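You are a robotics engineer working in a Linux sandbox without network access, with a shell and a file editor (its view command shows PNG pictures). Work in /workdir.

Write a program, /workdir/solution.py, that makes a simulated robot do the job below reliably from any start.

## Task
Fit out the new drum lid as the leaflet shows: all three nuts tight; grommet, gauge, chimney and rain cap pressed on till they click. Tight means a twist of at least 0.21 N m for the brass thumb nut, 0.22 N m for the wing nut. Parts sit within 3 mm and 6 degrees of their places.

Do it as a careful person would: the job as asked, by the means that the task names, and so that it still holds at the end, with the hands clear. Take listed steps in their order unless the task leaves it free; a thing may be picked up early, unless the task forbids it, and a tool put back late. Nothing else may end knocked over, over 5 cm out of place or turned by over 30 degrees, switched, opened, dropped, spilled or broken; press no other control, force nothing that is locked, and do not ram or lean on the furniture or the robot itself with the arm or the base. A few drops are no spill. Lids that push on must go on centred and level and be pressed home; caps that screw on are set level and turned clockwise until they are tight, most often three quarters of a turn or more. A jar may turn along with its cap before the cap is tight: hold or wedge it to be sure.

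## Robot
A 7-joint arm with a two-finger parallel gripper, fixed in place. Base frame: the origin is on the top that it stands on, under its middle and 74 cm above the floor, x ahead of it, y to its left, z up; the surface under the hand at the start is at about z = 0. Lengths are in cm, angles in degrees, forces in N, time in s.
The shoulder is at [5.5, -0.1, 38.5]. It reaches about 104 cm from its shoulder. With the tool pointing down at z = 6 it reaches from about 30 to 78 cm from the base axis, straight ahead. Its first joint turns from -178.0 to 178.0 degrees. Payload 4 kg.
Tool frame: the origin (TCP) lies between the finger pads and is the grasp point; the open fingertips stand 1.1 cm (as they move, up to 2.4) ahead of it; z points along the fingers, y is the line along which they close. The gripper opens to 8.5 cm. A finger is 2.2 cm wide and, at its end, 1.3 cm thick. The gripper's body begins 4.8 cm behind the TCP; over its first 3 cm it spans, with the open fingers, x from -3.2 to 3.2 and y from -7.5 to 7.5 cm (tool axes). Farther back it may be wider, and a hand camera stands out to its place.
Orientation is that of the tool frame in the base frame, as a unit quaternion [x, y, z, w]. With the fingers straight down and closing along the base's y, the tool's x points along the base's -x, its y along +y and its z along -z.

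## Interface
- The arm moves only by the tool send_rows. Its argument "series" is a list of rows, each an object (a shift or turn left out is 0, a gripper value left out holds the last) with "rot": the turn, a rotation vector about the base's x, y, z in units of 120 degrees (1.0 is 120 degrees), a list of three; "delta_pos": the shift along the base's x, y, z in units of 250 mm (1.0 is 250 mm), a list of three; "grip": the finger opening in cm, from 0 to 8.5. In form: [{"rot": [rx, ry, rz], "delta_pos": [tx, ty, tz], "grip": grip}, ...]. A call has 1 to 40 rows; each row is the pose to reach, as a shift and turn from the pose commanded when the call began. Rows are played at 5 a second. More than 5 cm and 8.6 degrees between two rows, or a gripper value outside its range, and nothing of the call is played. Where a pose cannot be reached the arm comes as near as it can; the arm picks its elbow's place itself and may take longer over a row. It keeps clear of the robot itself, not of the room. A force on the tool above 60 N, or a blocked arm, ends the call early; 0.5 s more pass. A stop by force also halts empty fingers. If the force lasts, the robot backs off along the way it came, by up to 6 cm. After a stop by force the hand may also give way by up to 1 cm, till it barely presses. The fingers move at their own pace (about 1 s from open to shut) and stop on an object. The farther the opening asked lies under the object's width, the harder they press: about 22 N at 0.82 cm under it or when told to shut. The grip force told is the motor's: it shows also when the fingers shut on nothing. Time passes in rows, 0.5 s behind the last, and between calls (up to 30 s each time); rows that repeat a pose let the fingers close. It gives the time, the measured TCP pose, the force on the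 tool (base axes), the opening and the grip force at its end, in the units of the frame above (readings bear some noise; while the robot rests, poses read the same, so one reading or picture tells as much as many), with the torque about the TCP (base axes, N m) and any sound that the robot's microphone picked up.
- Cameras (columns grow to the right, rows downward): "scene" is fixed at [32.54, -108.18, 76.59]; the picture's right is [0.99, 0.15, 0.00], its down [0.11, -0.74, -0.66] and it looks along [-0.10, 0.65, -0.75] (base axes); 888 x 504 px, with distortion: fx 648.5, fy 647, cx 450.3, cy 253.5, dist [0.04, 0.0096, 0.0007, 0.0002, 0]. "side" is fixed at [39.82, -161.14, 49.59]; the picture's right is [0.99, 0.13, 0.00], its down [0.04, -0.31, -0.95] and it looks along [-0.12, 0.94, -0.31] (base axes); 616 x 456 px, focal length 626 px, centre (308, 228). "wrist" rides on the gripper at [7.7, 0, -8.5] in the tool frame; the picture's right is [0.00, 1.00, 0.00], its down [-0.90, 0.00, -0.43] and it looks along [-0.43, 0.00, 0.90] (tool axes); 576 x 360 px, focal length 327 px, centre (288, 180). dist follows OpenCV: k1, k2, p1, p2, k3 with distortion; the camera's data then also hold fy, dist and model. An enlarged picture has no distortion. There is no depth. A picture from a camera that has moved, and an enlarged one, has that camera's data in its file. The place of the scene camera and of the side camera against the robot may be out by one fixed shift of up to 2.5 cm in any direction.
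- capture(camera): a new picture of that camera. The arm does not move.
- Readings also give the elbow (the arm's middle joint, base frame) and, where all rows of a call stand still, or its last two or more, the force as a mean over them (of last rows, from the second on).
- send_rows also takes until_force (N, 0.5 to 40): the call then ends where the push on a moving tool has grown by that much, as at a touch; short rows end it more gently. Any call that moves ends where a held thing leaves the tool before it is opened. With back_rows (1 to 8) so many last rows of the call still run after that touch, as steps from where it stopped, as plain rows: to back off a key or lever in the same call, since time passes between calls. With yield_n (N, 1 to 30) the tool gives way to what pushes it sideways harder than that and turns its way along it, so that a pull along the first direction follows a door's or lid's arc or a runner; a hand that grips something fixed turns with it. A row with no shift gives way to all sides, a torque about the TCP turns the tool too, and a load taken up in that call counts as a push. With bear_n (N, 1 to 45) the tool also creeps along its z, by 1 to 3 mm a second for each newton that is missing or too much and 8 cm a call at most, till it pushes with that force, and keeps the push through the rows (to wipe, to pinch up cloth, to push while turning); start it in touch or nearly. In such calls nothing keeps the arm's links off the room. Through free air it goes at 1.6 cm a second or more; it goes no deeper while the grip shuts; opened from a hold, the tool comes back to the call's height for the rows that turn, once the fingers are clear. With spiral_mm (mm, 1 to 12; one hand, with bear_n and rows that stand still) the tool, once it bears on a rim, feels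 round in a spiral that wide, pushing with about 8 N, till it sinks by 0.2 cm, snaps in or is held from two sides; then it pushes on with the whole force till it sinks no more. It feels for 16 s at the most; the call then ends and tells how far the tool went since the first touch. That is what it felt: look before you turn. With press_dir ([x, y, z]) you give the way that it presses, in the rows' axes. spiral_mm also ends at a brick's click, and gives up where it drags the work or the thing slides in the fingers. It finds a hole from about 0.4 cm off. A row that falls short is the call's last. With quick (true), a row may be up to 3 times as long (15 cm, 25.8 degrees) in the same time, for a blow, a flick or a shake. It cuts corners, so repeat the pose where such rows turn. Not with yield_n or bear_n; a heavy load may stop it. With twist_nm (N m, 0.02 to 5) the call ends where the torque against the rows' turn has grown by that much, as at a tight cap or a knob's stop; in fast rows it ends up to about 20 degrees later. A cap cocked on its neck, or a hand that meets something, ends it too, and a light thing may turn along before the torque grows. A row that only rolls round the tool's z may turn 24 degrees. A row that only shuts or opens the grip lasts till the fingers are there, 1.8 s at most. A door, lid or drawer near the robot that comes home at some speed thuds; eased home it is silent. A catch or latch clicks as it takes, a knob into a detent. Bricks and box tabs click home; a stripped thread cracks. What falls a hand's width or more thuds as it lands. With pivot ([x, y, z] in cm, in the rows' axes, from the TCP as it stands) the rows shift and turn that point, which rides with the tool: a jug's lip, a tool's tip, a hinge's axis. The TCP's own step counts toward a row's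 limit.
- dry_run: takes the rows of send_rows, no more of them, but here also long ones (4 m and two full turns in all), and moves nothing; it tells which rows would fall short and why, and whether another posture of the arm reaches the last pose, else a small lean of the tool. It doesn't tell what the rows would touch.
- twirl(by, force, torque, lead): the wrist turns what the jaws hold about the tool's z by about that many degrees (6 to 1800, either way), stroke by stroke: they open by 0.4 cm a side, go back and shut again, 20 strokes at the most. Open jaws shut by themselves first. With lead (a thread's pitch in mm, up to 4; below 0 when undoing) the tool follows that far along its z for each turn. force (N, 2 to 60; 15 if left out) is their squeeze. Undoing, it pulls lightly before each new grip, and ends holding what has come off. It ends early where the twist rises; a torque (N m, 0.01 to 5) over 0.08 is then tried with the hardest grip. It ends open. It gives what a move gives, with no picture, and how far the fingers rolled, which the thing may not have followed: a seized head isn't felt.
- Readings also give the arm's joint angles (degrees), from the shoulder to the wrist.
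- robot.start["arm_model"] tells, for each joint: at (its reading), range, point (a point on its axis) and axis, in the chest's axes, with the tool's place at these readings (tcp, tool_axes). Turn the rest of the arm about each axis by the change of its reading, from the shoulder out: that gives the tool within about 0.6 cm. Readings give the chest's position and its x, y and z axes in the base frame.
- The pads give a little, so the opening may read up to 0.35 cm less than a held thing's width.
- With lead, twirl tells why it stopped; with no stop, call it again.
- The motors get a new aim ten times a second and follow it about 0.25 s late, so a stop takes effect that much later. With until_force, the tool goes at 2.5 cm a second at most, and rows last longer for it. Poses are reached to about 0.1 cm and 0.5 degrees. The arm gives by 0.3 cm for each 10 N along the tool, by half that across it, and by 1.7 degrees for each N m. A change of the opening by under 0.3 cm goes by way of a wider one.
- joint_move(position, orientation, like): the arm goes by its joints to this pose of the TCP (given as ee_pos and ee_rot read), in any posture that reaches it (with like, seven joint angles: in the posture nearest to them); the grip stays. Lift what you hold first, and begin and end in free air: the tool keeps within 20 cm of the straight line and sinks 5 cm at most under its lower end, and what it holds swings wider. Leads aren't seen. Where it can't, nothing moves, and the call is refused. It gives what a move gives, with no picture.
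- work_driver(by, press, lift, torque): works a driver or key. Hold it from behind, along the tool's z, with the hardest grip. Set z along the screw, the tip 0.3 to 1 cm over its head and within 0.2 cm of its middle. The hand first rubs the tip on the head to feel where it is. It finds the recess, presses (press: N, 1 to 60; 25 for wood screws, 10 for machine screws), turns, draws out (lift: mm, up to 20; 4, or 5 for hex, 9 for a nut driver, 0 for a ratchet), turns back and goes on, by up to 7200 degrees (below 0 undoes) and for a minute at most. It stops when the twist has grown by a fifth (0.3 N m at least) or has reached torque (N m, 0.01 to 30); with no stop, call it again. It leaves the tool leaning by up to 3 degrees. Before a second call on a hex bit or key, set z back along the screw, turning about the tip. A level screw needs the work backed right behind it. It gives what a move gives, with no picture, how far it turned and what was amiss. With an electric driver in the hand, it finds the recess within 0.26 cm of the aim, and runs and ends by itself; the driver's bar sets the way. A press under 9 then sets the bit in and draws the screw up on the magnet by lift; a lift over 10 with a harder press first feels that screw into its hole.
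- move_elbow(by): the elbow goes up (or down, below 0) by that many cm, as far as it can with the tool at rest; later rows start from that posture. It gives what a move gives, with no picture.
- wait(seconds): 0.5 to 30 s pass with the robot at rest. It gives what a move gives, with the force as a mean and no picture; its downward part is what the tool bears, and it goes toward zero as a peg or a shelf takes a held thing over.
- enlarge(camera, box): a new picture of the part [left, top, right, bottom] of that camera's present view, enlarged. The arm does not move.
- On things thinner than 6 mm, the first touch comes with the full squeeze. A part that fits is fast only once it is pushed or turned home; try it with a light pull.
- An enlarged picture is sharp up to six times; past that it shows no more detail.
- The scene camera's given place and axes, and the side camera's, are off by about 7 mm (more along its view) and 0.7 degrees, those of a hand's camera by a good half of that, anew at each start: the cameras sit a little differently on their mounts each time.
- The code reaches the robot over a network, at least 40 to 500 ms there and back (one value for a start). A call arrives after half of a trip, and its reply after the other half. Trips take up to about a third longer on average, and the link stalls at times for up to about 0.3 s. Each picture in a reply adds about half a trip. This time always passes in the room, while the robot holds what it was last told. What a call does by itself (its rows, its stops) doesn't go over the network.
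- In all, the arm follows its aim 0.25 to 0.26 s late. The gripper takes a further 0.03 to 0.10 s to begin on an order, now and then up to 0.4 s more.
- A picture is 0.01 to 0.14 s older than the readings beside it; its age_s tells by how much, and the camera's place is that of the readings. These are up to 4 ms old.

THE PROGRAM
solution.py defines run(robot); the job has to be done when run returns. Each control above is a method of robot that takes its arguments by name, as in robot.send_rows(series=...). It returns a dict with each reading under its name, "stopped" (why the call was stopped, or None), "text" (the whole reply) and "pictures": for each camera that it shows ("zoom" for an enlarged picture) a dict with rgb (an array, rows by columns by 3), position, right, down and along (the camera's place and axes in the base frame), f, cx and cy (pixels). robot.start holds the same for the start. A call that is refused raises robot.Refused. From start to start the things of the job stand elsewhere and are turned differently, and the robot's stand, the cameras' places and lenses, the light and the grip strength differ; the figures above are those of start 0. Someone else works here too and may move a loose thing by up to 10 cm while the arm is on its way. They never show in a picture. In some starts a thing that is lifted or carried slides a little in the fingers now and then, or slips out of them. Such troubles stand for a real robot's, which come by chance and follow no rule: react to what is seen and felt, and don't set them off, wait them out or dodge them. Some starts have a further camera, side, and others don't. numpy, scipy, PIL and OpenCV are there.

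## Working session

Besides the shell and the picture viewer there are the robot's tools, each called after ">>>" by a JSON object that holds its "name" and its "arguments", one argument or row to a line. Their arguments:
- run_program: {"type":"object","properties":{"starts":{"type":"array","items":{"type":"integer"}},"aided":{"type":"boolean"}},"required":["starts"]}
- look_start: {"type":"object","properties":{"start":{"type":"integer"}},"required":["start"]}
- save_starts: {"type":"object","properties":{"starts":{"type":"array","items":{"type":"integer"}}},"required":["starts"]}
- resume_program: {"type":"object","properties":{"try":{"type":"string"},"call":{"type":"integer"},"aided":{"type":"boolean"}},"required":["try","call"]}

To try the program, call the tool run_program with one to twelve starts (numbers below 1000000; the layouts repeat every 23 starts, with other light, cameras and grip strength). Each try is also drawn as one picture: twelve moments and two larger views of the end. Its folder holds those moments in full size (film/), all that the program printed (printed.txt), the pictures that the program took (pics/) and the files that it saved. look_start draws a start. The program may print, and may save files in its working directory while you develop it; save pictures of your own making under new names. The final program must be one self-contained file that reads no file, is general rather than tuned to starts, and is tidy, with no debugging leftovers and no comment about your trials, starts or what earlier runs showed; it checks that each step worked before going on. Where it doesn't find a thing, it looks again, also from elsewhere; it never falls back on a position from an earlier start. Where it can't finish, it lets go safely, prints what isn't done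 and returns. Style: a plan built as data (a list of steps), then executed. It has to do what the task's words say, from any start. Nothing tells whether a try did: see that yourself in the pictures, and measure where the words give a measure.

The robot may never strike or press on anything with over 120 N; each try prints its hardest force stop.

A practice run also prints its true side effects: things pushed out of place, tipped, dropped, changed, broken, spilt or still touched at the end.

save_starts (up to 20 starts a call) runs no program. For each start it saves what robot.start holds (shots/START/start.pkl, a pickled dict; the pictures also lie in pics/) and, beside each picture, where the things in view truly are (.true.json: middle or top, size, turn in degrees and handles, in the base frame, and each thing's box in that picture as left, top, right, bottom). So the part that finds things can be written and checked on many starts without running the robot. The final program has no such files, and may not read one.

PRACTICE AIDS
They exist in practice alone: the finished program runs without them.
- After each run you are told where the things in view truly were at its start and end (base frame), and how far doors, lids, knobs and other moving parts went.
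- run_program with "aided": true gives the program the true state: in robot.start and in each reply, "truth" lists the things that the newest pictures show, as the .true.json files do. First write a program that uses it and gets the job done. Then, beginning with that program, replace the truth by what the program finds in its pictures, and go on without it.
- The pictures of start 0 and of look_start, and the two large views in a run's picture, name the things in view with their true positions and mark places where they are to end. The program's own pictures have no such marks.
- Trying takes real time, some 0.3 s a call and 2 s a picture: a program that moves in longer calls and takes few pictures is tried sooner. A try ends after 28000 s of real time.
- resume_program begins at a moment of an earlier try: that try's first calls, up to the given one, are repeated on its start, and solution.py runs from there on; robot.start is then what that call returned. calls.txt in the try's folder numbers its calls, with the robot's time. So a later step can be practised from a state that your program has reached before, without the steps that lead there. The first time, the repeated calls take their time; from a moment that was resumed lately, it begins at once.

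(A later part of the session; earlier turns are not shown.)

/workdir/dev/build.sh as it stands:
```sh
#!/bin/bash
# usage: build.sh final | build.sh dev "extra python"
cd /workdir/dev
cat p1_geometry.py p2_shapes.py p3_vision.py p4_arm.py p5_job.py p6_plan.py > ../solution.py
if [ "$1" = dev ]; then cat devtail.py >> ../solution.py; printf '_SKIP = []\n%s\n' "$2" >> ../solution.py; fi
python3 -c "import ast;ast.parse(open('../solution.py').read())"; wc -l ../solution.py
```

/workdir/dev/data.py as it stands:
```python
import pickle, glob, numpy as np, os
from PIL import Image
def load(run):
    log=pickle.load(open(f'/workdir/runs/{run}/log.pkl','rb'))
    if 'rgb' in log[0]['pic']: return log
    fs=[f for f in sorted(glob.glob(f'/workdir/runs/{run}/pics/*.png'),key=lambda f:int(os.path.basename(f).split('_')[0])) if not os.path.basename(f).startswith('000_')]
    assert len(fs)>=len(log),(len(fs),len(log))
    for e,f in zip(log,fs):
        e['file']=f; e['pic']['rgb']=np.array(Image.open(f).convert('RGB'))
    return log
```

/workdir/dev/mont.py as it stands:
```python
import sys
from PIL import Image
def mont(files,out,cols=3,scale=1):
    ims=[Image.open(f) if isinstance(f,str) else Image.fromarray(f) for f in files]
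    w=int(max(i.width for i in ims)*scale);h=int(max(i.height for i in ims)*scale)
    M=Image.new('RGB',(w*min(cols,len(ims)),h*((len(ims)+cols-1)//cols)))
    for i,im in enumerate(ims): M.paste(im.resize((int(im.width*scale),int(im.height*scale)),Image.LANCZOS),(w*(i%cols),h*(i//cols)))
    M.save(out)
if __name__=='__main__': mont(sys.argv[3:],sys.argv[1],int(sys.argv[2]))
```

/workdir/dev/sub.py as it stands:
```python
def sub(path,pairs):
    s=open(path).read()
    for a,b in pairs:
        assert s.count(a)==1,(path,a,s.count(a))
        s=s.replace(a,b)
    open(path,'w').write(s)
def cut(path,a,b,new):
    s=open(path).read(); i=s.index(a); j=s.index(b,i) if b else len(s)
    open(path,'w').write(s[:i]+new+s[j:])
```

```bash
cd /workdir/dev && tail -c +29001 p5_job.py; cat p6_plan.py
```

```text
# ------------------------------------------------------------------ the work

@dataclass(frozen=True)
class Step:
    """One step of the leaflet. Heights are those of the part's foot in the lid's frame."""
    name: str
    shape: Shape
    spot: tuple
    mouth: float             # where the part first meets its stud or hole
    seat: float              # where it ends
    fastening: str = ""      # "screw", "press" (while held), "push" (after letting go) or none
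    period: int = 0          # if given, the part is lined up with the lid to a multiple of this angle
    stacked: bool = False    # it goes onto the pressed-in part of the step before

    @property
    def entered(self):
        """A part that is less than this far above its seat has found the way in."""
        return 0.75 * (self.mouth - self.seat)


PLAN = [
    Step("first spacer", SPACER, LONG_STUDS[0], 9.9, 4.5),
    Step("second spacer", SPACER, LONG_STUDS[1], 9.9, 4.5),
    Step("handle bar", BAR, (0.0, 0.0), 9.9, 6.9, period=180),
    Step("first thumb nut", THUMB_NUT, LONG_STUDS[0], 9.9, 8.5, "screw"),
    Step("second thumb nut", THUMB_NUT, LONG_STUDS[1], 9.9, 8.5, "screw"),
    Step("damper disc", DISC, SHORT_STUD, 6.9, 4.5, period=360),
    Step("washer", WASHER, SHORT_STUD, 6.9, 4.8),
    Step("wing nut", WING_NUT, SHORT_STUD, 6.9, 5.2, "screw"),
    Step("grommet", GROMMET, GAUGE_HOLE, 4.5, 3.7, "press"),
    Step("gauge", GAUGE, GAUGE_HOLE, 5.7, 1.5, "press", stacked=True),
    Step("chimney", CHIMNEY, COLLAR, 5.93, 4.5, "press"),
    Step("rain cap", RAIN_CAP, COLLAR, 11.5, 10.3, "push", stacked=True),
]
TIGHT = 0.3
# How far above its seat the fingertips take a nut to turn it.
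TURNING_HEIGHT = {THUMB_NUT: 0.45, WING_NUT: 0.78}
# Sideways offsets at which the way in is felt for, one after the other.
PROBES = [(0, 0), (0, 0), *around(0.13, [0, 180, 90, 270]), *around(0.25, range(30, 390, 60))]


class Fitter:
    """Carries out the steps of the plan."""

    def __init__(self, robot):
        self.arm = Arm(robot)
        self.bench = Bench(self.arm)
        self.held, self.picks = None, []

    def goal(self, step):
        return self.bench.lid.pose @ Pose([*step.spot, step.seat])

    def height_left(self, part, step):
        """How far the part is above its seat; infinite unless it sits squarely over it."""
        offset = self.goal(step).inverse() @ part.pose
        if part.reversible and offset.tilt > 90:
            offset = offset.flipped(part.shape.high[2])
        square = offset.tilt < 5 and (not step.period or abs(wrap(offset.yaw, step.period)) < 3)
        return abs(offset.place[2]) if square and length(offset.place[:2]) < 0.5 else np.inf

    def carry_out(self, step):
        """Look at the part and do what it needs next, till it is seen on its seat and is fast.

        Gives False if something is wrong with the part under it, so that the step before has to be done again.
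        """
        arm, bench, torque, pushes = self.arm, self.bench, 0.0, 0
        part = min((part for part in bench.loose if part.shape is step.shape),
                   key=lambda part: length(part.middle - bench.lid.middle) if part.pose else np.inf)
        arm.clicks, self.picks = 0, []
        for _ in range(12):
            try:
                views = bench.locate(part, hunches=[self.goal(step), self.goal(step).raised(step.entered)])
                left = self.height_left(part, step)
                if left < 0.3 and (torque if step.fastening == "screw" else arm.clicked or not step.fastening):
                    bench.fit(part, [*step.spot, step.seat])
                    state = f"tight at {torque:.2f} N m" if torque else "latched" if step.fastening else "in place"
                    print(f"{step.name}: {state}")
                    return True
                if step.stacked and (arm.clicks < 0 or pushes == 2):
                    if length((part.middle - self.goal(step).place)[:2]) > part.shape.size:
                        self.take_back(overturned=arm.clicks == 0)
                        return False
                    self.lay_over(part, views)
                elif left < step.entered and step.fastening == "screw":
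                    torque = self.tighten(part, step)
                elif left < step.entered and step.fastening == "push":
                    self.push(part)
                    pushes += left < 0.3
                else:
                    self.transfer(part, step, views)
            except Trouble as trouble:
                print(f"{step.name}: {trouble}; trying again")
                self.back_off()
        raise Impasse(f"too many attempts at the {step.name} failed")

    def take_back(self, overturned):
        """The part fitted last has to be fitted again. Its ends may look alike, though only one takes the next part."""
        part = self.bench.unfit()
        if overturned:
            part.pose, part.reversible = part.overturned(), False

    def transfer(self, part, step, views):
        """Take the part to its place, or lay it down for a better grasp."""
        planner = Planner(self.bench, part, self.picks)
        turns = [(6.0 if angle and part.shape is GAUGE else 0.0, angle) for angle in range(0, 360, step.period or 15)]
        slack = 0.0 if step.fastening == "press" else max(0.3, (step.mouth - step.seat) / 2)
        choice = planner.direct(self.goal(step), turns, slack, 12 + 6 * len(self.picks))
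        if not choice and planner.layover:
            self.lay_over(part, views, planner)
            return
        grasp, target = self.require(choice or planner.direct(self.goal(step), turns, slack, np.inf))
        self.pick(part, grasp, views, planner)
        if not step.stacked:
            self.arm.clicks = 0
        self.insert(step, self.goal(step).inverse() @ target, planner.emptied)
        if step.fastening == "press":
            self.press()
        self.let_go()
        if step.fastening == "push":
            part.pose = target.raised(0.2)

    def lay_over(self, part, views, planner=None):
        """Put the part down on a free spot of the board, as upright as can be."""
        planner = planner or Planner(self.bench, part, self.picks)
        grasp, target = self.require(planner.layover)
        self.pick(part, grasp, views, planner)
        self.set_down(target @ grasp.hand)

    @staticmethod
    def require(choice):
        if not choice:
            raise Impasse("a part lies where the hand cannot take it")
        return choice

    def pick(self, part, grasp, views, planner):
        """Check once more from just above that the part is there, take it and draw it clear."""
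        arm, part.pose = self.arm, grasp.pose
        tool = part.pose @ grasp.hand
        self.picks.append(tool)
        arm.travel(tool.raised(planner.relief.headroom(tool, grasp.opening)), planner.relief, grasp.opening)
        near, others = arm.picture(part.middle, 0.6 * part.shape.size + 1.0), self.bench.bodies(but=part)
        if refine([near], part, [0.1, 0.1, 0.1, 0, 0, 0], others)[0] < 0.25:
            raise Trouble("the part is no longer where it was")
        leeway = [0.2, 0.2, 0.2, 0, 0, 2 if part.shape.period else 0]
        part.pose = refine([*views, near], part, leeway, others, part.pose.axes, (0.2, 0.12, 0.08, 0.06))[1].pose
        tool = part.pose @ grasp.hand
        self.reach_down(tool, grasp)
        self.picks[-1] = arm.pose
        arm.grip(0.0)
        if abs(arm.opening - grasp.grip.width) > (0.35 * grasp.grip.width if grasp.pinch else 0.45):
            arm.grip(grasp.opening)
            raise Trouble("the fingers missed the part")
        held = grasp.hand.inverse().shifted(tool.local(self.picks[-1].place) * [-1, 0, -1])
        self.held = part, held
        arm.hold(held(part.shape.specks))
        self.draw_clear(arm.aim.raised(planner.emptied.headroom(arm.aim, grasp.opening, arm.load)))

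    def reach_down(self, tool, grasp):
        """Lower the open fingers round the part. For a shallow grasp they feel for the surface under it."""
        arm, advance = self.arm, fingertip(grasp.grip.width) - fingertip(grasp.opening)
        lowest = tool.raised(-0.3 - advance) if grasp.shallow else tool
        arm.move(Pose(at_height(tool.place, arm.aim.place[2]), tool.axes))
        if arm.feel(tool.raised(0.5), 0.5, 5.0) or arm.feel(lowest, 0.12, 2.5):
            if arm.pose.place[2] > tool.place[2] + 0.45:
                raise Trouble("the fingers met something on the way down")
            arm.move(arm.aim.raised(0.03 - advance * tool.axes[2, 2]))
        elif grasp.shallow:
            arm.move(tool)

    def draw_clear(self, clear):
        """Lift the held part; if it clings, ease it from side to side."""
        arm = self.arm
        for side in (0.5, -0.5, None):
            if not arm.feel(clear, 0.5, 8.0):
                return
            if side:
                start = arm.aim
                arm.feel(start @ Pose([0, side, 0]), 0.1, 4.0)
                arm.move(start)
        self.let_go()
        raise Trouble("the part is stuck")

    def check_hold(self, view):
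        """Measure how the part sits between the pads: as expected, unless another pose fits clearly better."""
        part, held = self.held
        tool, others = self.arm.pose, [self.bench.lid]
        expected = part.at(tool @ held)
        quality, body = refine([view], expected, [0.15, 0.05, 0.15, 0.3, 0.7, 0.3], others, tool.axes)
        if quality < CONVINCING:
            slid = [expected.pose.turned(tool.axes[:, 1] * angle, tool(UP * 1.5)).shifted(-UP * drop)
                    for angle in (0, -8, 8, -18, 18) for drop in (0.0, 0.35, 0.7, 1.1)]
            rivals = [refine([view], part.at(pose), [0.3, 0.05, 0.3, 0.5, 6, 0.5], others, tool.axes) for pose in slid]
            body = ranked([(1.25 * quality, body), *rivals])[0][1]
        self.held = part, tool.inverse() @ body.pose
        return body

    def insert(self, step, target, relief):
        """Line the part up over its place, feel for the way in and lower it."""
        arm, bench, rise = self.arm, self.bench, step.mouth - step.seat
        for probe in PROBES:
            part, held = self.held
            hover = (self.goal(step) @ target).raised(rise + 2.5) @ held.inverse()
            if length(arm.aim.place - hover.place) > 4.0:
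                arm.travel(hover, relief)
            else:
                arm.move(hover, 1.0)
            near = arm.picture((arm.pose @ held)(UP * (part.shape.high[2] - 2.5) / 2), 0.5 * part.shape.size + 2.0)
            if not bench.follow_lid([arm.picture(), near], [self.check_hold(near)]):
                if not bench.find_lid():
                    raise Trouble("the lid is no longer where it was")
                relief = bench.relief(but=part)
                continue
            seated = (self.goal(step) @ target @ self.held[1].inverse()).shifted(at_height(probe, 0))
            arm.settle(seated.raised(rise + 0.35))
            if step.fastening == "push":
                # The chimney gives at a slight push from the side, so the cap is only started on it.
                arm.feel(seated.raised(rise - 0.15), 0.1, 1.2)
                return
            if self.sink(seated, rise) < step.entered:
                return
        raise Trouble("the part would not go on")

    def sink(self, seated, rise):
        """Lower the hand, giving way to sideways forces, till it gets no farther. Gives the height left."""
        arm, seat, level = self.arm, seated.place[2], np.inf
        for depth, pace in ((rise - 0.8, 0.1), (0.5, 0.3), (-0.3, 0.1)):
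            while arm.aim.place[2] > seat + depth + 0.1 and not arm.clicked:
                if not arm.feel(Pose(at_height(seated.place, seat + depth), seated.axes), pace, 4.0) or arm.clicked:
                    break
                if arm.pose.place[2] > level - 0.08:
                    return arm.pose.place[2] - seat
                level, pace = arm.pose.place[2], 0.1
                seated = Pose(arm.pose.place + 0.02 * arm.force(), seated.axes)
        return arm.pose.place[2] - seat

    def press(self):
        """Press the held part home, no harder than it takes. Failing a click, it has to stand a light pull."""
        arm = self.arm
        for force in (8.0, 14.0, 22.0):
            if not arm.clicked:
                arm.feel(arm.aim.raised(-2.0), 0.1, force)
        if not arm.clicked and arm.feel(arm.aim.raised(0.6), 0.1, 6.0):
            arm.clicks = 1

    def push(self, part):
        """Push a part home with the closed fingertips on the middle of its top."""
        arm, relief, top = self.arm, self.bench.relief(), part.pose(UP * part.shape.high[2])
        postures = [tool_axes(arm.azimuth(top) + yaw, lean) for yaw in range(-90, 91, 30) for lean in range(-16, 17, 4)]
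        tool = min((Pose(top - axes[:, 2] * fingertip(0.0), axes) for axes in postures),
                   key=lambda pose: arm.strain(pose) + slant(pose.axes) / 8)
        arm.travel(tool.raised(relief.headroom(tool, 0.0)), relief, 0.0)
        arm.settle(tool.raised(0.6))
        for force in (1.5, 1.5, 3.0, 6.0, 10.0):
            if not arm.clicked:
                arm.feel(tool.raised(-0.8), 0.08, force)
        arm.move(arm.aim.raised(2.0), 1.0)

    def let_go(self):
        """Open the fingers just enough and draw them back."""
        (part, held), self.held = self.held, None
        part.pose = self.arm.pose @ held
        self.arm.grip(self.arm.opening + GAPE)
        self.arm.move(self.arm.aim @ Pose(-2.0 * UP), 1.0)

    def set_down(self, tool):
        """Put the held part down with the hand at about this pose."""
        relief = self.bench.relief(but=self.held[0])
        self.arm.travel(tool.raised(relief.headroom(tool, self.arm.opening, self.arm.load)), relief)
        if not self.arm.feel(tool.raised(0.5), 0.4, 4.0):
            self.arm.feel(tool.raised(-1.0), 0.1, 2.5)
        self.let_go()

    def back_off(self):
        """After trouble, put a part that is still held back where it came from, or else straight down."""
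        arm = self.arm
        with suppress(Trouble):
            if arm.holding:
                self.set_down(self.picks[-1])
        with suppress(Trouble):
            if arm.holding:
                arm.feel(Pose(at_height(arm.aim.place, 0), arm.aim.axes), 0.3, 3.0)
        with suppress(Trouble):
            if self.held:
                self.let_go()

    def tighten(self, nut, step):
        """Turn a nut down its stud in half turns. Gives the torque at which it got tight, or 0."""
        arm, width, opening = self.arm, GRIPS[nut.shape][0].width, 2 * nut.shape.high[0] + 1.1
        place = at_height(nut.pose.place, self.goal(step).place[2] + TURNING_HEIGHT[nut.shape] + fingertip(width))
        end = arm.azimuth(place) - 100
        sweep = 20 + (nut.pose.yaw - end - 20) % 180 if nut.shape.period else 180
        arm.travel(Pose(place + UP * 3.5, tool_axes(end + sweep)), self.bench.relief(), opening)
        if arm.feel(Pose(place, arm.aim.axes), 0.3, 4.0):
            raise Trouble("the fingers met something on the way down")
        for _ in range(18):
            arm.grip(0.0)
            if abs(arm.opening - width) > 0.6:
                arm.grip(opening)
                raise Trouble("the fingers missed the nut")
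            arm.move(arm.aim.raised(-0.1))
            torque = self.draw_up() if arm.twist(sweep, 20.0, 0.12) else 0.0
            arm.grip(opening)
            if torque:
                nut.pose = Pose(at_height(place, self.goal(step).place[2]), spin(bearing(arm.pose.axes[:, 0])))
                return torque
            past = wrap(bearing(arm.aim.axes[:, 0]) - end - 90) + 90
            sweep = 20 + (past - 20) % 180
            if sweep > past + 90:
                arm.twist(-180.0, 22.0)
            arm.settle(Pose(place, tool_axes(end + sweep)))
        return 0.0

    def draw_up(self):
        """Turn on little by little till the twist reads tight. Gives that reading, or 0."""
        for _ in range(24):
            self.arm.twist(2.0, 2.0)
            if self.arm.torque >= TIGHT:
                return self.arm.torque
        return 0.0


def run(robot):
    fitter, done, setbacks = Fitter(robot), 0, 0
    try:
        fitter.bench.survey([step.shape for step in PLAN])
        while done < len(PLAN):
            if fitter.carry_out(PLAN[done]):
                done += 1
            else:
                done, setbacks = done - 1, setbacks + 1
                print(f"{PLAN[done].name}: does not sit right; fitting it again")
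            if setbacks > 3:
                raise Impasse("a part will not sit right")
    except (Trouble, Impasse) as reason:
        print(f"Stopped: {reason}. Not done: {', '.join(step.name for step in PLAN[done:])}.")
    with suppress(Trouble):
        fitter.arm.move(fitter.arm.aim.raised(6.0))
```

```bash
cd /workdir/dev && awk 'length>120 {print FILENAME": "FNR": "$0}' p[1-6]_*.py; python3 -m pyflakes ../solution.py 2>&1 | head; grep -n "truth\|open(\|trial\|start 0\|debug" ../solution.py; ls /workdir /workdir/runs 2>/dev/null | head -60
```

```text
p2_shapes.py: 151: GROMMET = Shape("blue", [Solid([(0.22, 0), (0.5, 0), (0.67, 0.35), (0.67, 0.85), (1.29, 0.85), (1.29, 1.96), (1.25, 2.0),
python3.13: No module named pyflakes
/workdir:
dev
pics
runs
shots
solution.py
start0

/workdir/runs:
001_start0
003_start0
004_start0
005_start0
006_start0
007_start0
008_start23
009_start23
010_start1
010_start2
010_start3
010_start4
010_start5
010_start6
010_start7
010_start8
011_start2
011_start4
011_start7
012_start4
013_start3
013_start4
013_start7
014_start0
015_start0
016_start0
017_start0
018_start0
019_start0
019_start1
019_start11
019_start2
019_start3
019_start4
019_start5
019_start6
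019_start7
019_start8
019_start9
020_start0
020_start1
020_start11
020_start2
020_start23
020_start3
020_start4
020_start5
020_start6
020_start7
020_start8
020_start9
```

```bash
cd /workdir/dev && python3 - <<'EOF'
from sub import sub
sub('p2_shapes.py',[('''(1.29, 0.85), (1.29, 1.96), (1.25, 2.0),
                                (0.37, 2.0), (0.22, 1.85)])])''','''(1.29, 0.85), (1.29, 1.96),
                                (1.25, 2.0), (0.37, 2.0), (0.22, 1.85)])])''')])
EOF
./build.sh final; awk 'length>120' ../solution.py | wc -l; tail -22 ../solution.py; cp ../solution.py bak/final_026.py
```

```text
1711 ../solution.py
0
            self.arm.twist(2.0, 2.0)
            if self.arm.torque >= TIGHT:
                return self.arm.torque
        return 0.0


def run(robot):
    fitter, done, setbacks = Fitter(robot), 0, 0
    try:
        fitter.bench.survey([step.shape for step in PLAN])
        while done < len(PLAN):
            if fitter.carry_out(PLAN[done]):
                done += 1
            else:
                done, setbacks = done - 1, setbacks + 1
                print(f"{PLAN[done].name}: does not sit right; fitting it again")
            if setbacks > 3:
                raise Impasse("a part will not sit right")
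    except (Trouble, Impasse) as reason:
        print(f"Stopped: {reason}. Not done: {', '.join(step.name for step in PLAN[done:])}.")
    with suppress(Trouble):
        fitter.arm.move(fitter.arm.aim.raised(6.0))
```

>>> {"name": "run_program", "arguments": {
  "starts": [10,12,13,14,15,16],
  "aided": false
}}

```text
start 10: the simulator could not run this start; take another

start 12: the program ran to its end; ended at 1302 s after 696 calls; force stops 0; side effects: none; picture: runs/026_start12/film.png
truly, at the start (base frame, cm): new drum lid middle [14.9, -34.4, 5.0], turned -42.0 degrees; steel spacer middle [28.5, -54.4, 2.2], turned -44.0 degrees; steel spacer middle [32.1, -57.9, 2.2], turned -44.0 degrees; wooden handle bar middle [29.0, -64.0, 2.8], turned -44.0 degrees; damper disc middle [36.3, -50.1, 2.9], turned -44.0 degrees; copper washer middle [42.7, -56.4, 2.2], turned -44.0 degrees; brass thumb nut middle [36.8, -62.4, 1.8], turned -44.0 degrees; brass thumb nut middle [41.4, -67.0, 1.8], turned -44.0 degrees; wing nut middle [37.9, -72.7, 2.1], turned -44.0 degrees; chimney pipe middle [41.5, -43.3, 4.5], turned -44.0 degrees; red rain cap middle [47.6, -49.2, 3.0], turned -44.0 degrees; blue grommet middle [48.4, -61.2, 2.4], turned -44.0 degrees; pit gauge middle [54.0, -55.5, 4.5], turned -44.0 degrees
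truly, at the end (base frame, cm): new drum lid middle [14.9, -34.4, 5.0], turned -42.0 degrees; steel spacer middle [10.6, -30.5, 5.7], turned -42.0 degrees; steel spacer middle [19.2, -38.3, 5.7], turned -42.0 degrees; wooden handle bar middle [14.9, -34.5, 7.7], turned -42.0 degrees; damper disc middle [9.3, -40.6, 5.2], turned -42.0 degrees; copper washer middle [9.3, -40.6, 5.0], turned -41.0 degrees; brass thumb nut middle [10.6, -30.5, 9.2], turned -60.0 degrees; brass thumb nut middle [19.2, -38.3, 9.2], turned -40.0 degrees; wing nut middle [9.3, -40.6, 6.3], turned -38.0 degrees; chimney pipe middle [15.7, -24.9, 8.0], turned -41.0 degrees; red rain cap middle [15.7, -24.9, 12.4], turned -44.0 degrees; blue grommet middle [24.4, -32.8, 4.7], turned -71.0 degrees; pit gauge middle [24.4, -32.8, 4.6], turned -40.0 degrees; leaflet middle [49.0, -25.0, 13.3], turned -44.0 degrees
first spacer: in place
second spacer: in place
handle bar: in place
first thumb nut: tight at 0.41 N m
second thumb nut: tight at 0.36 N m
damper disc: in place
washer: in place
wing nut: tight at 0.31 N m
grommet: latched
gauge: latched
chimney: latched
rain cap: latched

start 13: the program ran to its end; ended at 1456 s after 807 calls; force stops 0; side effects: none; picture: runs/026_start13/film.png
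truly, at the start (base frame, cm): new drum lid middle [14.8, -32.8, 5.0], turned -46.0 degrees; steel spacer middle [28.3, -53.7, 2.2], turned -45.0 degrees; steel spacer middle [31.8, -57.3, 2.2], turned -45.0 degrees; wooden handle bar middle [28.6, -63.3, 2.8], turned -45.0 degrees; damper disc middle [36.1, -49.5, 2.9], turned -45.0 degrees; copper washer middle [42.4, -55.9, 2.2], turned -45.0 degrees; brass thumb nut middle [36.4, -61.9, 1.8], turned -45.0 degrees; brass thumb nut middle [41.0, -66.5, 1.8], turned -45.0 degrees; wing nut middle [37.5, -72.1, 2.1], turned -45.0 degrees; chimney pipe middle [41.4, -42.8, 4.5], turned -45.0 degrees; red rain cap middle [47.4, -48.8, 3.0], turned -45.0 degrees; blue grommet middle [48.1, -60.8, 2.4], turned -45.0 degrees; pit gauge middle [53.7, -55.2, 4.5], turned -45.0 degrees
truly, at the end (base frame, cm): new drum lid middle [14.7, -32.8, 5.0], turned -46.0 degrees; steel spacer middle [10.7, -28.5, 5.7], turned -52.0 degrees; steel spacer middle [18.8, -37.0, 5.7], turned -46.0 degrees; wooden handle bar middle [14.8, -32.8, 7.7], turned -46.0 degrees; damper disc middle [8.8, -38.6, 5.2], turned -46.0 degrees; copper washer middle [8.8, -38.6, 5.0], turned -46.0 degrees; brass thumb nut middle [10.7, -28.6, 9.2], turned -63.0 degrees; brass thumb nut middle [18.7, -36.9, 9.2], turned -70.0 degrees; wing nut middle [8.7, -38.5, 6.3], turned -42.0 degrees; chimney pipe middle [16.2, -23.3, 8.0], turned -46.0 degrees; red rain cap middle [16.2, -23.3, 12.4], turned -44.0 degrees; blue grommet middle [24.4, -31.8, 4.7], turned -7.0 degrees; pit gauge middle [24.4, -31.8, 4.6], turned -46.0 degrees; leaflet middle [41.3, -17.0, 13.3], turned -45.0 degrees
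truly, parts that move: brown takeout box front wall turns from 90 (shut) to 0 (open) degrees: 0 at the start, 0 to 0 on the way, 0 at the end; brown takeout box left front ear turns from 90 (shut) to 0 (open) degrees: -0 at the start, -0 to -0 on the way, -0 at the end
first spacer: in place
second spacer: in place
handle bar: in place
first thumb nut: tight at 0.32 N m
second thumb nut: the part slipped out of the fingers; trying again
second thumb nut: tight at 0.32 N m
damper disc: the part slipped out of the fingers; trying again
damper disc: in place
washer: in place
wing nut: tight at 0.31 N m
grommet: latched
gauge: latched
chimney: latched
rain cap: latched

start 14: the program ran to its end; ended at 26 s after 1 calls; force stops 0; side effects: none; picture: runs/026_start14/film.png
truly, at the start (base frame, cm): new drum lid middle [14.7, -34.5, 5.0], turned -44.0 degrees; steel spacer middle [28.3, -53.7, 2.2], turned -45.0 degrees; steel spacer middle [31.8, -57.3, 2.2], turned -45.0 degrees; wooden handle bar middle [28.6, -63.3, 2.8], turned -45.0 degrees; damper disc middle [36.1, -49.5, 2.9], turned -45.0 degrees; copper washer middle [42.4, -55.9, 2.2], turned -45.0 degrees; brass thumb nut middle [36.4, -61.9, 1.8], turned -45.0 degrees; brass thumb nut middle [41.0, -66.5, 1.8], turned -45.0 degrees; wing nut middle [37.5, -72.1, 2.1], turned -45.0 degrees; chimney pipe middle [41.4, -42.8, 4.5], turned -45.0 degrees; red rain cap middle [47.4, -48.8, 3.0], turned -45.0 degrees; blue grommet middle [48.1, -60.8, 2.4], turned -45.0 degrees; pit gauge middle [53.7, -55.2, 4.5], turned -45.0 degrees; leaflet middle [47.4, -26.6, 13.3], turned -46.0 degrees
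truly, at the end (base frame, cm): new drum lid middle [14.7, -34.5, 5.0], turned -44.0 degrees; steel spacer middle [28.3, -53.7, 2.2], turned -45.0 degrees; steel spacer middle [31.8, -57.3, 2.2], turned -45.0 degrees; wooden handle bar middle [28.6, -63.3, 2.8], turned -45.0 degrees; damper disc middle [36.1, -49.5, 2.9], turned -45.0 degrees; copper washer middle [42.4, -55.9, 2.2], turned -45.0 degrees; brass thumb nut middle [36.4, -61.9, 1.8], turned -45.0 degrees; brass thumb nut middle [41.0, -66.5, 1.8], turned -45.0 degrees; wing nut middle [37.5, -72.1, 2.1], turned -45.0 degrees; chimney pipe middle [41.4, -42.8, 4.5], turned -45.0 degrees; red rain cap middle [47.4, -48.8, 3.0], turned -45.0 degrees; blue grommet middle [48.1, -60.8, 2.4], turned -45.0 degrees; pit gauge middle [53.7, -55.2, 4.5], turned -45.0 degrees; leaflet middle [47.4, -26.6, 13.3], turned -46.0 degrees
Stopped: there is no room to look from. Not done: first spacer, second spacer, handle bar, first thumb nut, second thumb nut, damper disc, washer, wing nut, grommet, gauge, chimney, rain cap.

start 15: the program ran to its end; ended at 1233 s after 705 calls; force stops 0; side effects: none; picture: runs/026_start15/film.png
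truly, at the start (base frame, cm): new drum lid middle [14.5, -31.9, 5.0], turned -41.0 degrees; steel spacer middle [28.3, -53.7, 2.2], turned -45.0 degrees; steel spacer middle [31.8, -57.3, 2.2], turned -45.0 degrees; wooden handle bar middle [28.6, -63.3, 2.8], turned -45.0 degrees; damper disc middle [36.1, -49.5, 2.9], turned -45.0 degrees; copper washer middle [42.4, -55.9, 2.2], turned -45.0 degrees; brass thumb nut middle [36.4, -61.9, 1.8], turned -45.0 degrees; brass thumb nut middle [41.0, -66.5, 1.8], turned -45.0 degrees; wing nut middle [37.5, -72.1, 2.1], turned -45.0 degrees; chimney pipe middle [41.4, -42.8, 4.5], turned -45.0 degrees; red rain cap middle [47.4, -48.8, 3.0], turned -45.0 degrees; blue grommet middle [48.1, -60.8, 2.4], turned -45.0 degrees; pit gauge middle [53.7, -55.2, 4.5], turned -45.0 degrees; leaflet middle [47.0, -22.4, 13.3], turned -44.0 degrees; hardware board middle [39.2, -56.9, 2.8], turned -45.0 degrees
truly, at the end (base frame, cm): new drum lid middle [14.5, -31.9, 5.0], turned -41.0 degrees; steel spacer middle [10.1, -28.0, 5.7], turned -41.0 degrees; steel spacer middle [18.9, -35.7, 5.7], turned -41.0 degrees; wooden handle bar middle [14.5, -31.9, 7.7], turned -41.0 degrees; damper disc middle [8.9, -38.2, 5.2], turned -42.0 degrees; copper washer middle [9.0, -38.2, 5.0], turned -41.0 degrees; brass thumb nut middle [10.1, -28.0, 9.2], turned -74.0 degrees; brass thumb nut middle [18.8, -35.7, 9.2], turned -28.0 degrees; wing nut middle [9.0, -38.1, 6.3], turned -40.0 degrees; chimney pipe middle [15.1, -22.3, 8.0], turned -42.0 degrees; red rain cap middle [15.1, -22.3, 12.4], turned -44.0 degrees; blue grommet middle [24.0, -30.1, 4.7], turned -11.0 degrees; pit gauge middle [24.0, -30.2, 4.6], turned -40.0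 degrees; leaflet middle [47.0, -22.4, 13.3], turned -44.0 degrees
first spacer: in place
second spacer: in place
handle bar: in place
first thumb nut: tight at 0.35 N m
second thumb nut: tight at 0.31 N m
damper disc: in place
washer: in place
wing nut: tight at 0.39 N m
grommet: latched
gauge: latched
chimney: latched
rain cap: latched

start 16: the program ran to its end; ended at 1294 s after 686 calls; force stops 0; side effects: none; picture: runs/026_start16/film.png
truly, at the start (base frame, cm): new drum lid middle [14.8, -34.4, 5.0], turned -42.0 degrees; steel spacer middle [28.3, -53.7, 2.2], turned -45.0 degrees; steel spacer middle [31.8, -57.3, 2.2], turned -45.0 degrees; wooden handle bar middle [28.6, -63.3, 2.8], turned -45.0 degrees; damper disc middle [36.1, -49.5, 2.9], turned -45.0 degrees; copper washer middle [42.4, -55.9, 2.2], turned -45.0 degrees; brass thumb nut middle [36.4, -61.9, 1.8], turned -45.0 degrees; brass thumb nut middle [41.0, -66.5, 1.8], turned -45.0 degrees; wing nut middle [37.5, -72.1, 2.1], turned -45.0 degrees; chimney pipe middle [41.4, -42.8, 4.5], turned -45.0 degrees; red rain cap middle [47.4, -48.8, 3.0], turned -45.0 degrees; blue grommet middle [48.1, -60.8, 2.4], turned -45.0 degrees; pit gauge middle [53.7, -55.2, 4.5], turned -45.0 degrees; leaflet middle [42.9, -18.4, 13.3], turned -44.0 degrees; hardware board middle [39.2, -56.9, 2.8], turned -45.0 degrees
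truly, at the end (base frame, cm): new drum lid middle [14.7, -34.4, 5.0], turned -42.0 degrees; steel spacer middle [10.3, -30.5, 5.7], turned -42.0 degrees; steel spacer middle [19.0, -38.3, 5.7], turned -34.0 degrees; wooden handle bar middle [14.7, -34.5, 7.7], turned -42.0 degrees; damper disc middle [9.1, -40.6, 5.2], turned -42.0 degrees; copper washer middle [9.1, -40.6, 5.0], turned -65.0 degrees; brass thumb nut middle [10.3, -30.5, 9.2], turned -62.0 degrees; brass thumb nut middle [19.0, -38.2, 9.2], turned -57.0 degrees; wing nut middle [9.1, -40.5, 6.3], turned -39.0 degrees; chimney pipe middle [15.4, -24.8, 8.0], turned -42.0 degrees; red rain cap middle [15.4, -24.8, 12.4], turned -44.0 degrees; blue grommet middle [24.2, -32.7, 4.7], turned -86.0 degrees; pit gauge middle [24.2, -32.7, 4.6], turned -42.0 degrees; leaflet middle [42.9, -18.4, 13.3], turned -44.0 degrees
first spacer: in place
second spacer: the part slipped out of the fingers; trying again
second spacer: in place
handle bar: in place
first thumb nut: tight at 0.39 N m
second thumb nut: tight at 0.30 N m
damper disc: in place
washer: in place
wing nut: tight at 0.36 N m
grommet: latched
gauge: latched
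chimney: latched
rain cap: latched
```

```bash
cd /workdir/runs/026_start14; ls . pics; cat calls.txt; cat ../../dev/lib.py; ls /workdir/shots
```

```text
.:
calls.txt
film
film.png
pics
printed.txt
solution.py

pics:
000_scene.json
000_scene.png
000_side.json
000_side.png
000_wrist.json
000_wrist.png
1 25.9 s send_rows
import sys, time, pickle
for f in ('p1_geometry','p2_shapes','p3_vision','p4_arm','p5_job','p6_plan'): exec(compile(open(f'/workdir/dev/{f}.py').read(),f,'exec'))
from data import load
from mont import mont
np.set_printoptions(suppress=True,precision=2,linewidth=170)
def mkview(e,cam): return View(e['pic'],cam,(Pose(e['p'],Rotation.from_quat(e['q']).as_matrix()),e['grip']) if e.get('cam','wrist')=='wrist' else None)
def draw(v,bodies,others=(),k=2,crop=None):
    im=cv2.resize(v.image,None,fx=k,fy=k,interpolation=cv2.INTER_CUBIC).clip(0,255).astype(np.uint8)
    for b in bodies:
        P,_=b.outline(v.pose.place,others); P=P[v.shows(P)]
        for u in (v.project(P)+.5)*k-.5: cv2.circle(im,tuple(int(x) for x in np.round(u*16)),14,(0,255,0),-1,cv2.LINE_AA,4)
    if crop is not None:
        c=(v.project(bodies[0].middle)*k).astype(int); h=int(crop/v.pixel_size(bodies[0].middle)*k)
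        im=cv2.resize(cv2.getRectSubPix(im,(2*h,2*h),tuple(map(float,c))),(400,400),interpolation=cv2.INTER_AREA)
    return im
def tru(e,name): return [t for t in e['truth'] or [] if name in t['name']]
SH=dict(spacer=SPACER,handle=BAR,thumb=THUMB_NUT,disc=DISC,washer=WASHER,wing=WING_NUT,grommet=GROMMET,gauge=GAUGE,chimney=CHIMNEY,cap=RAIN_CAP)
def calibrated(s):
    M=pickle.load(open('/tmp/M.pkl','rb')); cam=Camera(); cam.mount=M[s][0].copy(); L=load(f'010_start{s}'); lid=Body(LID,Pose(*M[s][1:]))
    v=mkview([e for e in L if e['tag']=='lid'][0],cam); P=lid.pose(ring(11.5,4.5)[:,:3]); c=np.median(sample(v.image,v.project(P)[None])[0],axis=0); cam.cast=(c/c.mean()).astype(np.float32)
    return L,cam,lid
def state(run):
    S=pickle.load(open(f'/workdir/runs/{run}/state.pkl','rb')); cam=Camera(); cam.mount,cam.cast=S['mount'],S['cast']
    return load(run),cam,Body(LID,Pose(*S['lid'])),Body(BOARD,Pose(*S['board']))
def tbody(t,shape):
    b=Body(shape,Pose(axes=spin(t['yaw']))); b.pose=b.pose.shifted(np.array(t['centre'])-b.middle); return b
def world(run,e,target):
    """lid with fitted parts and loose parts (from the truth of the run's pictures up to e), without the target step's part"""
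    L,cam,lid,board=state(run); names=[s.name for s in PLAN]; k=names.index(target)
    T=tru(e,'drum lid')
    for s in PLAN[:k]: lid.fitted.append(Body(s.shape,Pose([*s.spot,s.seat])))
    home={'spacer':[(31.8,-57.3,2.2)],'handle':[(28.6,-63.3,2.8)],'thumb':[(36.4,-61.9,1.8),(41,-66.5,1.8)],'disc':[(36.1,-49.5,2.9)],'washer':[(42.4,-55.9,2.2)],'wing':[(37.5,-72.1,2.1)],'grommet':[(48.1,-60.8,2.4)],'gauge':[(53.7,-55.2,4.5)],'chimney':[(41.4,-42.8,4.5)],'cap':[(47.4,-48.8,3.0)]}
    loose=[]
    for s in PLAN[k+1:]:
        key=[n for n in SH if SH[n] is s.shape][0]; loose.append(tbody(dict(centre=home[key].pop(),yaw=-45),s.shape))
    return L,cam,lid,board,loose
def pairs():
    for d in pickle.load(open('/workdir/dev/pairs.pkl','rb')):
        cam=Camera(); cam.mount,cam.cast=d['mount'].copy(),d['cast']
        for e in d['views']: e['pic']['rgb']=cv2.imdecode(e['pic']['rgb'],1)
        yield d,[mkview(e,cam) for e in d['views']],Body(SH[d['key']],Pose(*d['fit']))
0
1
11
2
3
4
5
6
7
8
9
```

View /workdir/runs/026_start14/film.png

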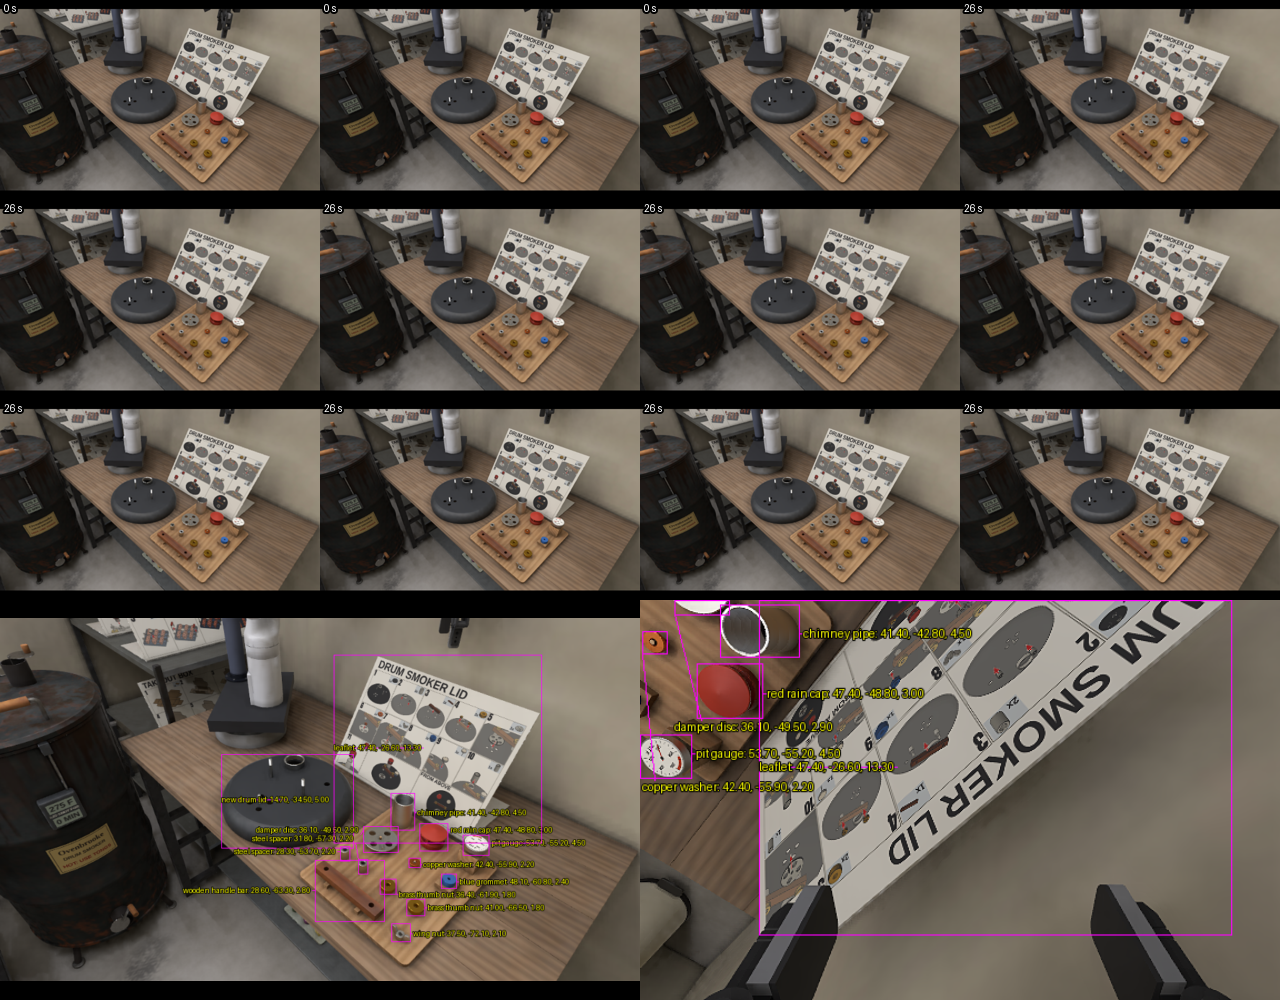

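>>> {"name": "save_starts", "arguments": {
  "starts": [14,12,13,15,16,37,35,36,38,39,60,58,59,61,62,83,81,82,84,85]
}}

```text
shots/14: start.pkl, pics/000_scene.true.json, pics/000_wrist.true.json, pics/000_side.true.json
shots/12: start.pkl, pics/000_scene.true.json, pics/000_wrist.true.json, pics/000_side.true.json
shots/13: start.pkl, pics/000_scene.true.json, pics/000_wrist.true.json, pics/000_side.true.json
shots/15: start.pkl, pics/000_scene.true.json, pics/000_wrist.true.json, pics/000_side.true.json
shots/16: start.pkl, pics/000_scene.true.json, pics/000_wrist.true.json, pics/000_side.true.json
shots/37: start.pkl, pics/000_scene.true.json, pics/000_wrist.true.json, pics/000_side.true.json
shots/35: start.pkl, pics/000_scene.true.json, pics/000_wrist.true.json, pics/000_side.true.json
shots/36: start.pkl, pics/000_scene.true.json, pics/000_wrist.true.json, pics/000_side.true.json
shots/38: start.pkl, pics/000_scene.true.json, pics/000_wrist.true.json, pics/000_side.true.json
shots/39: start.pkl, pics/000_scene.true.json, pics/000_wrist.true.json, pics/000_side.true.json
shots/60: start.pkl, pics/000_scene.true.json, pics/000_wrist.true.json, pics/000_side.true.json
shots/58: start.pkl, pics/000_scene.true.json, pics/000_wrist.true.json, pics/000_side.true.json
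shots/59: start.pkl, pics/000_scene.true.json, pics/000_wrist.true.json, pics/000_side.true.json
shots/61: start.pkl, pics/000_scene.true.json, pics/000_wrist.true.json, pics/000_side.true.json
shots/62: start.pkl, pics/000_scene.true.json, pics/000_wrist.true.json, pics/000_side.true.json
shots/83: start.pkl, pics/000_scene.true.json, pics/000_wrist.true.json, pics/000_side.true.json
shots/81: start.pkl, pics/000_scene.true.json, pics/000_wrist.true.json, pics/000_side.true.json
shots/82: start.pkl, pics/000_scene.true.json, pics/000_wrist.true.json, pics/000_side.true.json
shots/84: start.pkl, pics/000_scene.true.json, pics/000_wrist.true.json, pics/000_side.true.json
shots/85: start.pkl, pics/000_scene.true.json, pics/000_wrist.true.json, pics/000_side.true.json
```

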